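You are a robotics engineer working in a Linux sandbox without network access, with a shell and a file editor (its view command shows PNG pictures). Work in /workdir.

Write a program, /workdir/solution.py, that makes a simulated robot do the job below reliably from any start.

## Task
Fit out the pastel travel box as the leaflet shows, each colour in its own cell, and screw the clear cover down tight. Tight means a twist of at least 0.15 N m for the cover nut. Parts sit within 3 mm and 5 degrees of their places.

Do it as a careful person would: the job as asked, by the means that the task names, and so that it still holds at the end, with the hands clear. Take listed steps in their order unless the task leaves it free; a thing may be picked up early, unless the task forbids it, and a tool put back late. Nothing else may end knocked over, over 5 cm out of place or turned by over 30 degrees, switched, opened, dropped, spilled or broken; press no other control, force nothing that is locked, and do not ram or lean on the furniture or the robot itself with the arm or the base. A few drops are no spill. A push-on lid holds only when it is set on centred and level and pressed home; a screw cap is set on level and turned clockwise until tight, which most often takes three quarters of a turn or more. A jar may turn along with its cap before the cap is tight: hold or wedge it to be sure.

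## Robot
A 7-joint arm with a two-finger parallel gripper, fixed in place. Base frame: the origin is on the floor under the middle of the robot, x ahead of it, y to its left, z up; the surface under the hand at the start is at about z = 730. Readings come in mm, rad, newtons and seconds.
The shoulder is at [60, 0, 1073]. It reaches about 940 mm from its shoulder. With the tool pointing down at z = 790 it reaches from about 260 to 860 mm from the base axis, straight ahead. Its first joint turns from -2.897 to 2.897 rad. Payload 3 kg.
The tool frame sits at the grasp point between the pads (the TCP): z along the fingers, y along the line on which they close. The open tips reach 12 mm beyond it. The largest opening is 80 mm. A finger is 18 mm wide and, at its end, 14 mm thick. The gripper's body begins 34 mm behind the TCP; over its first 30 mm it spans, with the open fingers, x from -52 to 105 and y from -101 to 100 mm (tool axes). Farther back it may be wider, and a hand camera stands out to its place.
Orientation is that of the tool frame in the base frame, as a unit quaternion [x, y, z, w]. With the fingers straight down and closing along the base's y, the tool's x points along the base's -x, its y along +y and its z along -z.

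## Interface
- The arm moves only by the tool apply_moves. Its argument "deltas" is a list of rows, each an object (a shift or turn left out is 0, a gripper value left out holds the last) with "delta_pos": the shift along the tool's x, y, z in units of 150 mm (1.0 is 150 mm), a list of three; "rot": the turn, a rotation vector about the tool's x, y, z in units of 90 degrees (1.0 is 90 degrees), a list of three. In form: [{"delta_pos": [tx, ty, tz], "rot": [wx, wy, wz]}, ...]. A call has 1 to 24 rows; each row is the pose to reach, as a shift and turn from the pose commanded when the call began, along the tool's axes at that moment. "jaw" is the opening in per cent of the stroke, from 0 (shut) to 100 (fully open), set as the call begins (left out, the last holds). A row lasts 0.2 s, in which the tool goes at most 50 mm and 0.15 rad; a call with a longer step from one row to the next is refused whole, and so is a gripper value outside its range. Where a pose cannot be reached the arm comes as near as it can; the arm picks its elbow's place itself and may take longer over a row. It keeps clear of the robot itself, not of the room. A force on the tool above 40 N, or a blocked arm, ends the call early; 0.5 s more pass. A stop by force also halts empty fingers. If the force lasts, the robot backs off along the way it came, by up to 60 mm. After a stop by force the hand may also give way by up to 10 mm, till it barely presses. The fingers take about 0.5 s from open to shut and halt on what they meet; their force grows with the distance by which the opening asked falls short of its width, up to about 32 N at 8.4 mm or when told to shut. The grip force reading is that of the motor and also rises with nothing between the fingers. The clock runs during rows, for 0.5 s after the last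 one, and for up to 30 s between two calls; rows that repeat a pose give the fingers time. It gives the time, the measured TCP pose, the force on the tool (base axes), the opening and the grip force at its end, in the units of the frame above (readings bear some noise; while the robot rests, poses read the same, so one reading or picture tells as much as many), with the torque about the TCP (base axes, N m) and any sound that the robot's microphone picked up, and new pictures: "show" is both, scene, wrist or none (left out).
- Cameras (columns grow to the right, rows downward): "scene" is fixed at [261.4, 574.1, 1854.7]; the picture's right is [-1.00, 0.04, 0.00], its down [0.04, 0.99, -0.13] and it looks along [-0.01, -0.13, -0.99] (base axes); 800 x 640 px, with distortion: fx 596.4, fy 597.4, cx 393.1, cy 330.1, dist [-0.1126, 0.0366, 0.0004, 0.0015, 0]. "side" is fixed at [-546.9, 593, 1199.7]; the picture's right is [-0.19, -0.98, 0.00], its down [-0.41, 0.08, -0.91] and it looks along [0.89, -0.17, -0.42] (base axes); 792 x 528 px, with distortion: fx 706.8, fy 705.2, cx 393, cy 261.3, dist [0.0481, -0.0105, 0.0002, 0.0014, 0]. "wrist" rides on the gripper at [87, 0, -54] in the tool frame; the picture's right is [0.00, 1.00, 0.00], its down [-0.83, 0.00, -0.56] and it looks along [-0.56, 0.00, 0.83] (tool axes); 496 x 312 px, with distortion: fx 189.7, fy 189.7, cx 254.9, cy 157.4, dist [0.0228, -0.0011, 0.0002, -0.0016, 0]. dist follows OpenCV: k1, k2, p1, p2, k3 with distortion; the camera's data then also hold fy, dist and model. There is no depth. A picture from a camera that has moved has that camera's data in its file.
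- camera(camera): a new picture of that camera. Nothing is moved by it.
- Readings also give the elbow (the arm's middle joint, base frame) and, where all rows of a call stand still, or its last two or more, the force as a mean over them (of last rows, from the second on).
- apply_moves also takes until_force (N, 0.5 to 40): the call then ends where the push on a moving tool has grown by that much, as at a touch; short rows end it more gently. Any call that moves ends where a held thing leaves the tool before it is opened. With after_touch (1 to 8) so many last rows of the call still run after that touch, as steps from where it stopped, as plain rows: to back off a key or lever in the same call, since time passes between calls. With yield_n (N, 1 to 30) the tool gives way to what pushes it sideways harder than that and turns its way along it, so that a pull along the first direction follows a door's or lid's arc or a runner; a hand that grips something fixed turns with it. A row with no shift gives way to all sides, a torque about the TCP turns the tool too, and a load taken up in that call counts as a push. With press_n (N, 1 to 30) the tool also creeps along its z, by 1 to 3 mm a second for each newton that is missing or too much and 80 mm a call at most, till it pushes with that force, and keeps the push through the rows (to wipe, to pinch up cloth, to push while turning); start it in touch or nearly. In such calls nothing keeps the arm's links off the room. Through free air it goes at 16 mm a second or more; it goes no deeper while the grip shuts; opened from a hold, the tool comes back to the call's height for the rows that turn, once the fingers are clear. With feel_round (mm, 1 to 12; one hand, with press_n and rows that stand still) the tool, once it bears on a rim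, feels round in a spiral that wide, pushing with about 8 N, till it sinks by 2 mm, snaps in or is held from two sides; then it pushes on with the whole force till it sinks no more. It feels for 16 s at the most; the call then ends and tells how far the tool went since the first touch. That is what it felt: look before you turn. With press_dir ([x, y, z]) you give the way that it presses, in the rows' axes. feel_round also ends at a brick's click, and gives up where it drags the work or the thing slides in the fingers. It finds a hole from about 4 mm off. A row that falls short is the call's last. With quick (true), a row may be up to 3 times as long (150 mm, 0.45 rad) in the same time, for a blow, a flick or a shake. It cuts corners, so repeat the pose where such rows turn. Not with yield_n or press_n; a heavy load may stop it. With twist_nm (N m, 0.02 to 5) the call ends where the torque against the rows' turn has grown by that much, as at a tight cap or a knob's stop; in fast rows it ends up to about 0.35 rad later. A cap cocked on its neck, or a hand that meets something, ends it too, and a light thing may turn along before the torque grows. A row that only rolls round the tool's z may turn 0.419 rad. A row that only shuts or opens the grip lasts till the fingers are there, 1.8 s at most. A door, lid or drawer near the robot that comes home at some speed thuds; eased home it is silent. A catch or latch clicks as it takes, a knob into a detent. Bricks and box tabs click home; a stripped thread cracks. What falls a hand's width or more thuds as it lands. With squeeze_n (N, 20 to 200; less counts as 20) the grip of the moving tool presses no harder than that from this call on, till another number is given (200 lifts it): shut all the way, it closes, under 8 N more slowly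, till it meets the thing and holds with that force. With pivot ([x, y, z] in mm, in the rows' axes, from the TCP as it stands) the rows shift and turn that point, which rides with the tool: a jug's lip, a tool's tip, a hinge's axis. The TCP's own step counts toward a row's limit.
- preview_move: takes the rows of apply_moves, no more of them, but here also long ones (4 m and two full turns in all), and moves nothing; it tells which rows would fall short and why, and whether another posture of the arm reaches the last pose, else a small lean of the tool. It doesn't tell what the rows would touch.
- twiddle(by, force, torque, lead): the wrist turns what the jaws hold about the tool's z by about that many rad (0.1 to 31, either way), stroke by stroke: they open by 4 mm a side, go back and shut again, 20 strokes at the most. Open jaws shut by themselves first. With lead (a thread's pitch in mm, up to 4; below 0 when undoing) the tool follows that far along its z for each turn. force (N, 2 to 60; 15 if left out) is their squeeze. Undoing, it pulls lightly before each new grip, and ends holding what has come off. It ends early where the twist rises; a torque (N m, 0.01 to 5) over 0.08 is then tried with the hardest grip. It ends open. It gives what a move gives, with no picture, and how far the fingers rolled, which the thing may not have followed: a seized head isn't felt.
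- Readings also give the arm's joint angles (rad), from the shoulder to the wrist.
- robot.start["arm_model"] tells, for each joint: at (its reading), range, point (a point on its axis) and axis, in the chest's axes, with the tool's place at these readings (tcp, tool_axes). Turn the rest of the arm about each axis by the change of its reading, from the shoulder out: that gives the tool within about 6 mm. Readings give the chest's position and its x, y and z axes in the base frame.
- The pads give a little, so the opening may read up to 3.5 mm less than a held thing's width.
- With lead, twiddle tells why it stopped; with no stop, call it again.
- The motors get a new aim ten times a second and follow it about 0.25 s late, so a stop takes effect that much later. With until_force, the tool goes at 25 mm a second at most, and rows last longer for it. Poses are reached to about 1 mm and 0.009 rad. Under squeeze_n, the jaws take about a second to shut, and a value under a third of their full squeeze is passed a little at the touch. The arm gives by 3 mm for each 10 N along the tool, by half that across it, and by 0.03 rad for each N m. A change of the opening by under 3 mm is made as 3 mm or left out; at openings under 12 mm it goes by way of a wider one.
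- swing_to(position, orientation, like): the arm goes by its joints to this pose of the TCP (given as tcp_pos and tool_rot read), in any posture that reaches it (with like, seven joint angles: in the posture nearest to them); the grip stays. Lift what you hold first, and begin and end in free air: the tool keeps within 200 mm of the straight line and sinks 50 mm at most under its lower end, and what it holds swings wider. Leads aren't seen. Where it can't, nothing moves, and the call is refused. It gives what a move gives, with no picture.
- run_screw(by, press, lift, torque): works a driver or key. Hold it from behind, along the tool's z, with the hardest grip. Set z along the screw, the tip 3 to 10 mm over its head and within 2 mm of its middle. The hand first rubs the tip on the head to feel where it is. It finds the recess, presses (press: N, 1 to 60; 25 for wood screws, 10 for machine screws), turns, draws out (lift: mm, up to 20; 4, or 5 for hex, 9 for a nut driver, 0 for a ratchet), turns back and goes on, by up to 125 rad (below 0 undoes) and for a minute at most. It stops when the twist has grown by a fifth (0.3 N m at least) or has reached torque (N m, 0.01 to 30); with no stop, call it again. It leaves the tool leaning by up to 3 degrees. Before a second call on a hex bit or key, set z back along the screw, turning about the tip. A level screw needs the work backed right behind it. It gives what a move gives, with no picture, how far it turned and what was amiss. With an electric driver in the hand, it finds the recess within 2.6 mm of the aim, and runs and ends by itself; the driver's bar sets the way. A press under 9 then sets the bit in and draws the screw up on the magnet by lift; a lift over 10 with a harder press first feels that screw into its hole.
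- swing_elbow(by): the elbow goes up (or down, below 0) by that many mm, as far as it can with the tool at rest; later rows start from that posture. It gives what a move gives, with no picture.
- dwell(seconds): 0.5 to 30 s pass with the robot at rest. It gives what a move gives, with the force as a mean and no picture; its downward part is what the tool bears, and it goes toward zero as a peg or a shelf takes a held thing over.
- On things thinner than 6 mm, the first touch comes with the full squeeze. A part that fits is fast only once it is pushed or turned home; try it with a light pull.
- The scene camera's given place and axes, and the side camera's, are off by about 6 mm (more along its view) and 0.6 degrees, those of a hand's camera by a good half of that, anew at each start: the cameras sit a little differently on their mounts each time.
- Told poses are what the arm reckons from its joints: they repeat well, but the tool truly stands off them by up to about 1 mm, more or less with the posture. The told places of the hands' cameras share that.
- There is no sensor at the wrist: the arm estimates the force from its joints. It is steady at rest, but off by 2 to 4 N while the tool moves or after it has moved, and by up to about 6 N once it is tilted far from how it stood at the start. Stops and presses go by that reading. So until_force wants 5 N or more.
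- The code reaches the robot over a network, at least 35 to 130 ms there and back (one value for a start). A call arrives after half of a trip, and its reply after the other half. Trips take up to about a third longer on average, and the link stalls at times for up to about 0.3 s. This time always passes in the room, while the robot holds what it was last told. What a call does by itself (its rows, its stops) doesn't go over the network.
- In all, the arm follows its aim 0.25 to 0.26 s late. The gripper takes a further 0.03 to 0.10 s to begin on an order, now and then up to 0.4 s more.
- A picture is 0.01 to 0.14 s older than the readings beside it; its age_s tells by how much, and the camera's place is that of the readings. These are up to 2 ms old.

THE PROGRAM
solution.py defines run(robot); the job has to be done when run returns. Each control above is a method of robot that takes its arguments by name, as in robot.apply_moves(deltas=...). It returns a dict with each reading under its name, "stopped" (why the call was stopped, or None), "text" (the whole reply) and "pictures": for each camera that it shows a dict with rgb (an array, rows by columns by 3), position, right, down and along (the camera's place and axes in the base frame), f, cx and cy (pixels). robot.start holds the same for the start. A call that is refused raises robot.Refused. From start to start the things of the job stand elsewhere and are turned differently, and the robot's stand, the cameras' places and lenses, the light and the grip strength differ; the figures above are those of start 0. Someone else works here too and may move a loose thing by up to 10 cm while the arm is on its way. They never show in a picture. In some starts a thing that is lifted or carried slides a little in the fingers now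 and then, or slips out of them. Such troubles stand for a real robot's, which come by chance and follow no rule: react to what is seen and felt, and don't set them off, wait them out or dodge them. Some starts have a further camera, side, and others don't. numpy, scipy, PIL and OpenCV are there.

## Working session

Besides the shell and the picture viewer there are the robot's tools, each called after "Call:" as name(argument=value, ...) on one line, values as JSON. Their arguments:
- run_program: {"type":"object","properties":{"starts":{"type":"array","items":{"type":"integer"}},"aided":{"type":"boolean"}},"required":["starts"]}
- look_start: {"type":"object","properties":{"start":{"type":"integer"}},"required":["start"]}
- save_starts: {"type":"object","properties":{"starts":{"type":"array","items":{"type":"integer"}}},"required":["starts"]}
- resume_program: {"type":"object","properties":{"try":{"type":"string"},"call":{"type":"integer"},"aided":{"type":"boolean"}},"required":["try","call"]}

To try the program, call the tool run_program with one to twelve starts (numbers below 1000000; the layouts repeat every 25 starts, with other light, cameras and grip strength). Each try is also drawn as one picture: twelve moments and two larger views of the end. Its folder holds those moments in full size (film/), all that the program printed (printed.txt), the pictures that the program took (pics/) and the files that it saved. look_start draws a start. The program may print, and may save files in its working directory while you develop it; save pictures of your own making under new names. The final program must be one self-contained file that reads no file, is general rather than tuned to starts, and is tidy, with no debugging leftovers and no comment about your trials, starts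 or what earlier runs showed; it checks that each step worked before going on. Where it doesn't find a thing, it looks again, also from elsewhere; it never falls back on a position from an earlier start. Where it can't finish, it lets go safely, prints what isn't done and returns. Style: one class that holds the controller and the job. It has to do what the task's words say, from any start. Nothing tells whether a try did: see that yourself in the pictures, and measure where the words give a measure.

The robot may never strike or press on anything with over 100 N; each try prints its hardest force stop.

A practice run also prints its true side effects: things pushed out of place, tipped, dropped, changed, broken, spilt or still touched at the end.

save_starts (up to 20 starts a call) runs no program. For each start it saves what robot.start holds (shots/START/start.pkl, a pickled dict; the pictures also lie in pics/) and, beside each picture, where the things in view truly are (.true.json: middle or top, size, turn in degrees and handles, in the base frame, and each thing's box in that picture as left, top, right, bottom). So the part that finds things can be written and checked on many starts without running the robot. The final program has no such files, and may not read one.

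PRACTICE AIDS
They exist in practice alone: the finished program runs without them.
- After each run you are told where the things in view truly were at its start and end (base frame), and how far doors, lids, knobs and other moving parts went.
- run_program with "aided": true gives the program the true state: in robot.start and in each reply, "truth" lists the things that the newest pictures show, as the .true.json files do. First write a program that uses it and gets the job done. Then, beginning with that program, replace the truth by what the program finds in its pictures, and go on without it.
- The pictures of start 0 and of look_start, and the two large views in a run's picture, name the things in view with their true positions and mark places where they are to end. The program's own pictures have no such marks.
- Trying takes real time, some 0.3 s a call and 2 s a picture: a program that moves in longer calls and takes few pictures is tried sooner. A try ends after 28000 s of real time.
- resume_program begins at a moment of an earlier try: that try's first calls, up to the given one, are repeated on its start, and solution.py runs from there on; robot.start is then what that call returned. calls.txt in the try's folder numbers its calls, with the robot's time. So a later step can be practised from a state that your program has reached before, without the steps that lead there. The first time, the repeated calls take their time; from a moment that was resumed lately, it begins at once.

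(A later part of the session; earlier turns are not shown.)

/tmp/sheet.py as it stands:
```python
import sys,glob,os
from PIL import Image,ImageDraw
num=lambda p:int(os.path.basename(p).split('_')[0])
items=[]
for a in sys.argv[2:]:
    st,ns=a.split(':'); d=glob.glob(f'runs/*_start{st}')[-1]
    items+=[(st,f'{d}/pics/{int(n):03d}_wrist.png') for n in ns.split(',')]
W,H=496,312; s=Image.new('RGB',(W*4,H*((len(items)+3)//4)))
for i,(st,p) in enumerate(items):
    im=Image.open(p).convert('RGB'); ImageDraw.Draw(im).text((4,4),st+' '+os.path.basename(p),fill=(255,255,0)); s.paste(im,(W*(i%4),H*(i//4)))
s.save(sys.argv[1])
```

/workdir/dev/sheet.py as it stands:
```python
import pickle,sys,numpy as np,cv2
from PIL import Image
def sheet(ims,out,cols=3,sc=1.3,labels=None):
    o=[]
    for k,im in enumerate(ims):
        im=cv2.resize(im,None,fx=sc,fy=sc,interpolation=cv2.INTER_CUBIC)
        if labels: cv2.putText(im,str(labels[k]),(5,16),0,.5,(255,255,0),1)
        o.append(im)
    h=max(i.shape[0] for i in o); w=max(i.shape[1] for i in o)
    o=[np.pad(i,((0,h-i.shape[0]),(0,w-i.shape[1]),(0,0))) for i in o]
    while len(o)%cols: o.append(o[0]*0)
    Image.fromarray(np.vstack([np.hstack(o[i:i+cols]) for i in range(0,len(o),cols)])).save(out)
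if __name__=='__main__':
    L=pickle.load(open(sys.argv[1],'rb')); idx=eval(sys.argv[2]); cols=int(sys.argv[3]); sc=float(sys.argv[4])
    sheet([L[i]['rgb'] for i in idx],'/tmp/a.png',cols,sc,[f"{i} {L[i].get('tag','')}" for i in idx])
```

View /tmp/s1.png

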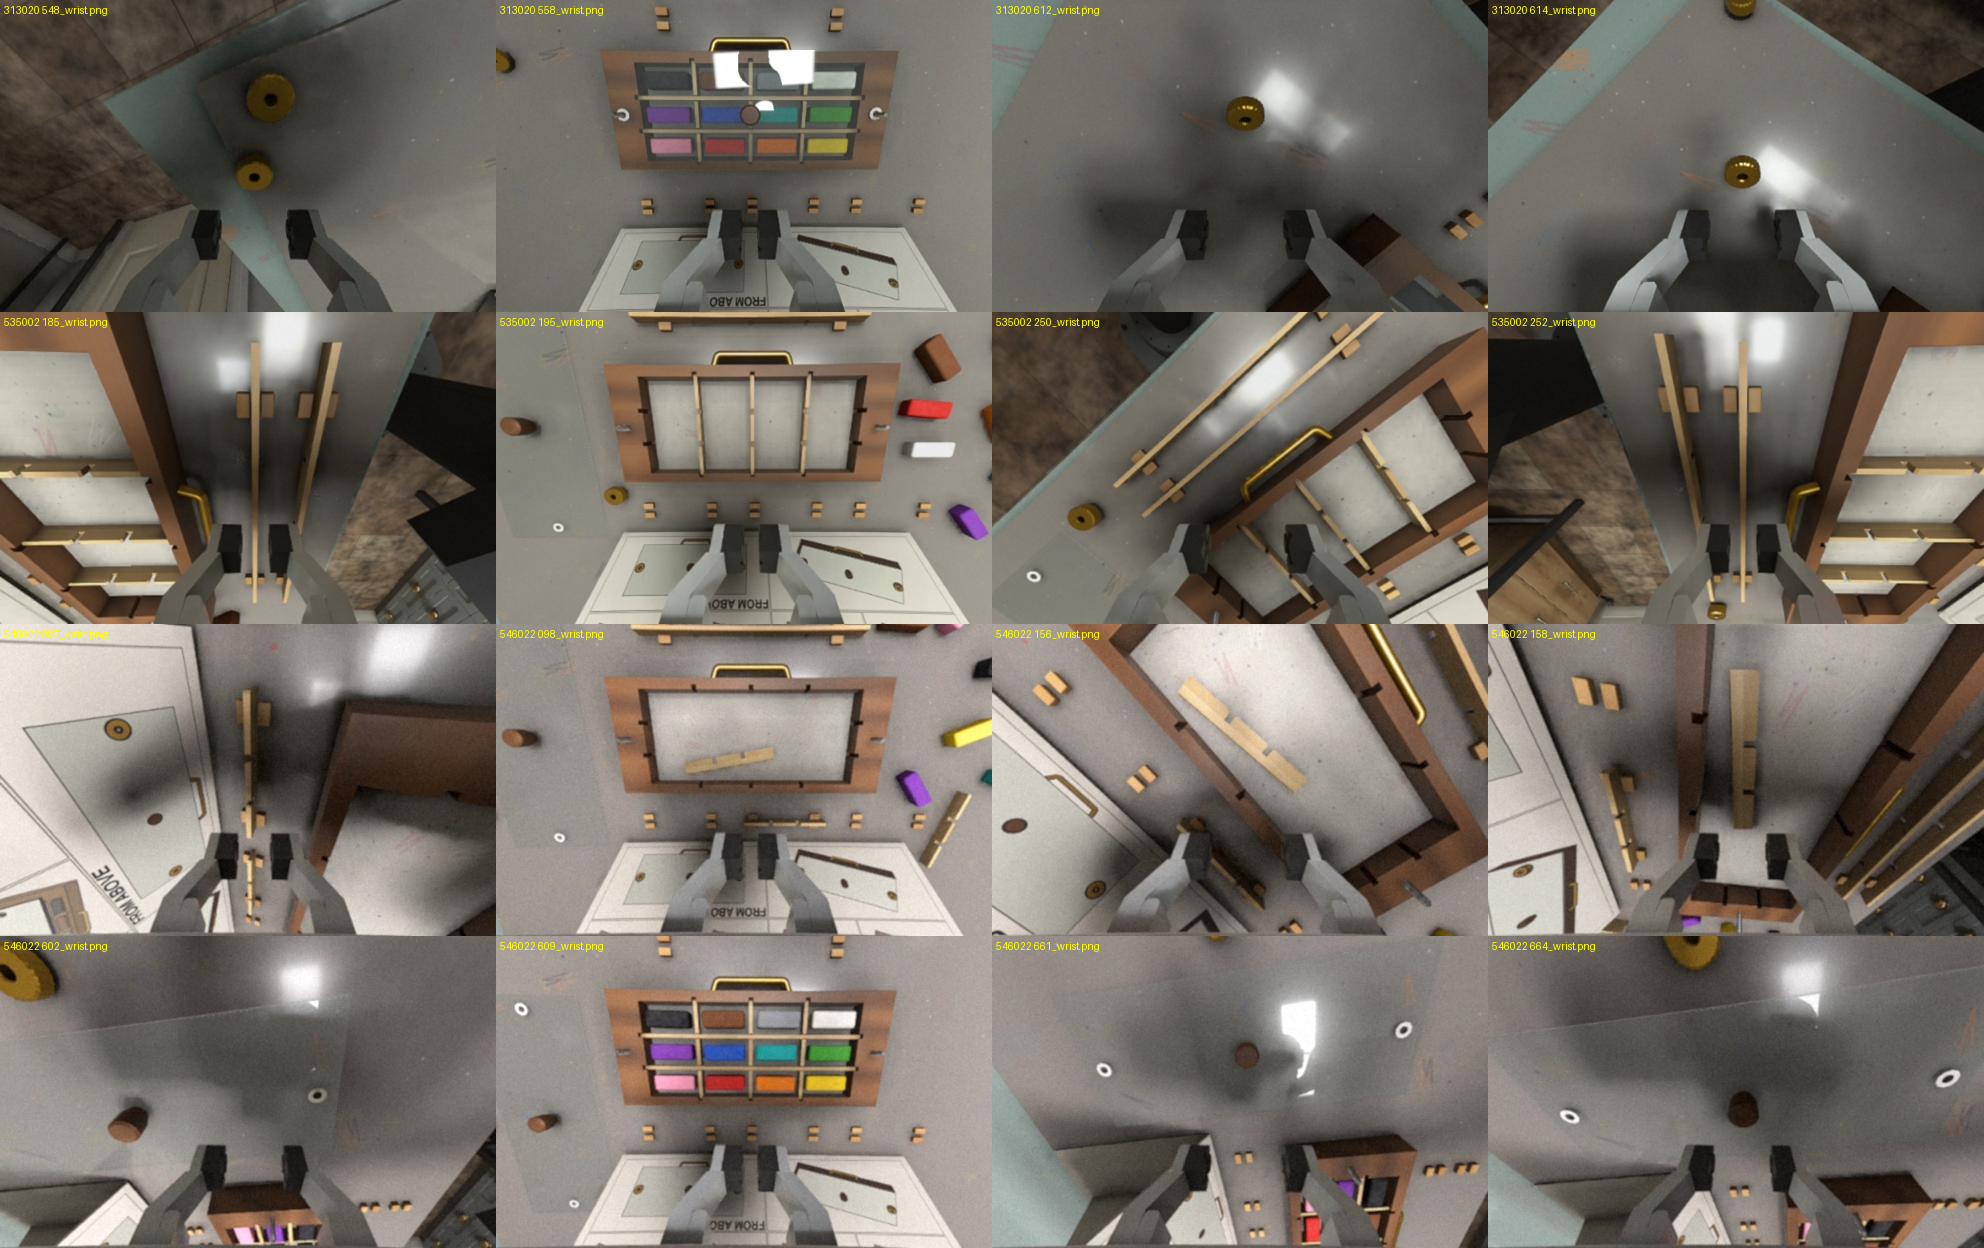

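View /tmp/s2.png

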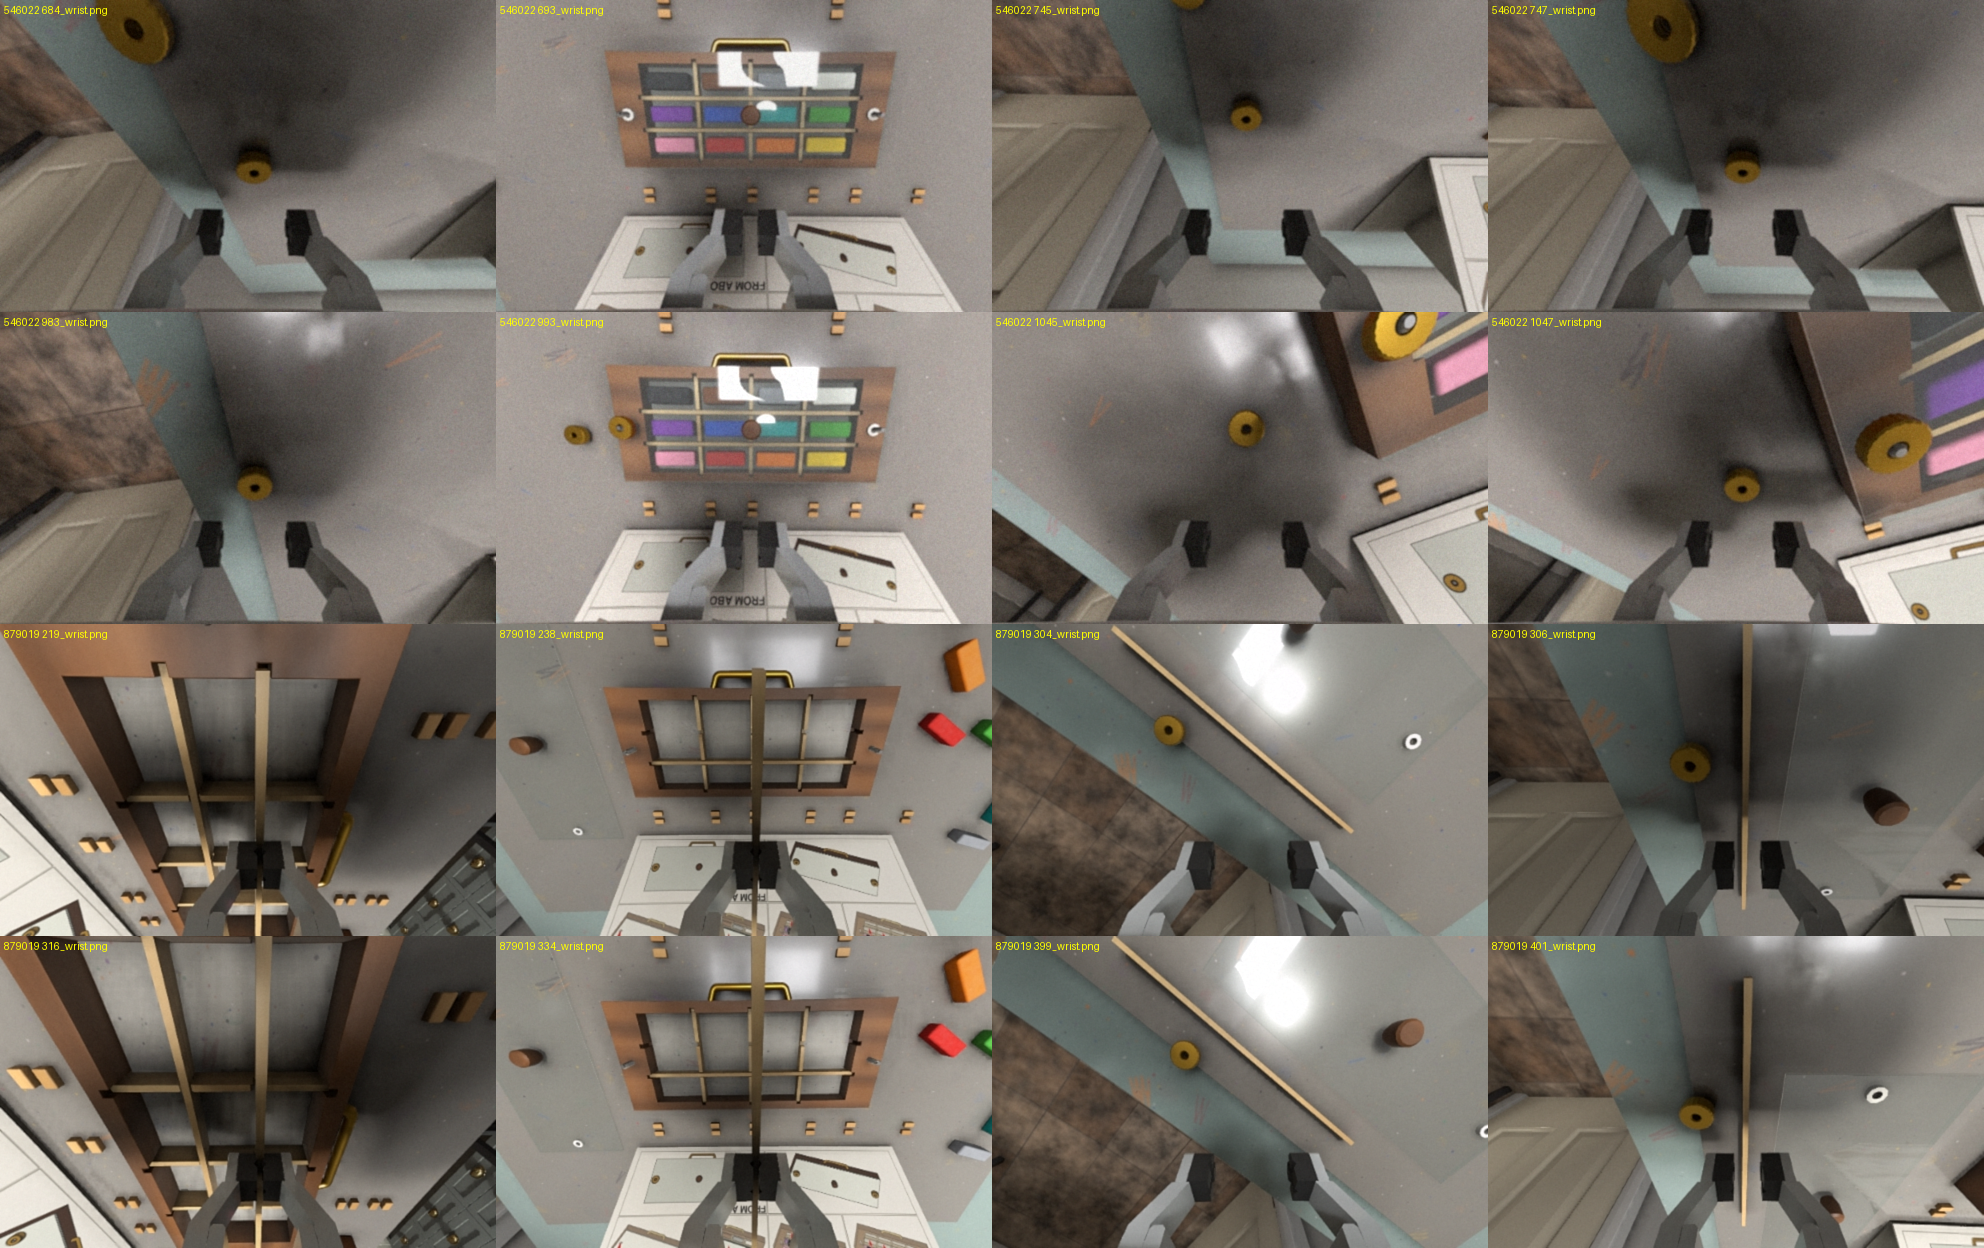

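```bash
cd /workdir && args=""; for d in runs/086_start*; do n=$(ls $d/pics | grep wrist.png | sed 's/_wrist.png//' | sort -n | tail -1); args="$args ${d##*start}:$n"; done; python /tmp/sheet.py /tmp/s3.png $args; sed -n 1405,1448p solution.py; cmp solution.py runs/086_start324008/solution.py && echo identical
```

```text
    def wrench(self, way):
        """Give a nut three quarters of a turn; tell whether it stood so fast that its flats forced the fingers apart.

        That takes about twice the twist that counts as tight, and shows more clearly than the arm's torque does.
        The fingers close by stages, so that they do not jolt the box and shake the pastels.
        """
        for opening in (30.5, 26.5, 22.5, 0):
            self.set_jaws(opening)
        narrowest = self.width
        if narrowest < 20:
            raise Trouble("the fingers did not close on the nut")
        for _ in range(18):
            self.follow([self.aim @ turn("z", 15 * way)])
            narrowest = min(narrowest, self.width)
            if self.width > narrowest + 1:
                return True
        self.set_jaws(NUT.opening)
        back = [self.aim @ turn("z", -way * angle) for angle in np.linspace(22.5, 270, 12)]
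        self.follow(back + [back[-1] @ shift(z=0.75 * PITCH * way)])
        return False

    def tighten(self, step):
        """Screw a nut down till it is tight; if it binds before it is down, undo it a little and go on."""
        def over(height, way=1):
            bearing = self.attitude(self.box @ step.place @ DOWN)[1]
            return shift(*carry(self.box @ step.place, UP * height)) @ turn("z", bearing + 220 + 135 * way) @ DOWN

        proud, fast = 5, False
        for _ in range(8):
            view = self.watch_box(lambda: over(50), 4, NUT.opening)
            nut, quality = self.fit(NUT, self.box @ step.place @ shift(z=proud), [view], (0.3, 0.3, 3, 0, 0, 0))
            if quality < 0.3:
                raise Trouble("the nut is not on its stud")
            proud = max(0, (nut - self.box @ step.place)[2, 3])
            if fast and proud < 2.8:
                return
            way, strokes = (-1, 1) if fast else (1, 5)
            self.travel(over(30, way))
            self.move(over(proud + 8.5, way), 5, until_force=8)
            fast = any(self.wrench(way) for _ in range(strokes)) and way > 0
            proud = (self.aim - self.box @ step.place)[2, 3] - 8.5
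            self.release(NUT.opening)
        raise Trouble("the nut does not get tight")

identical
```

View /tmp/s3.png

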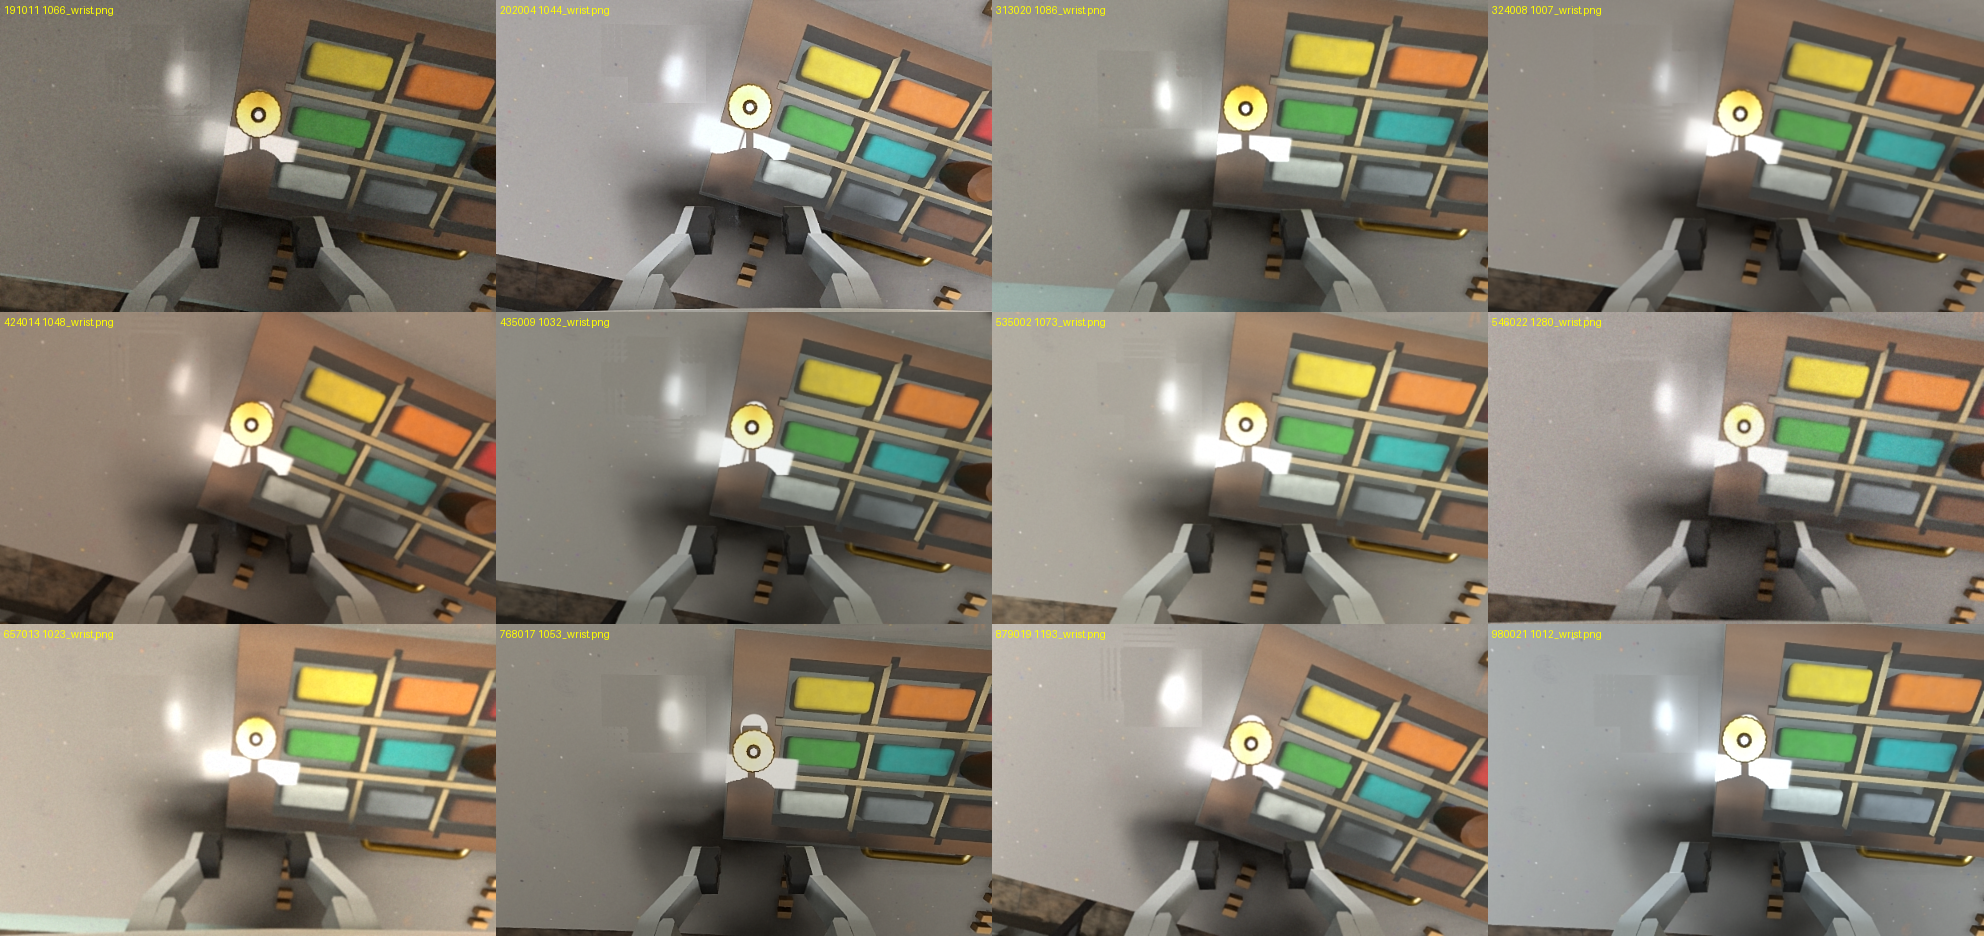

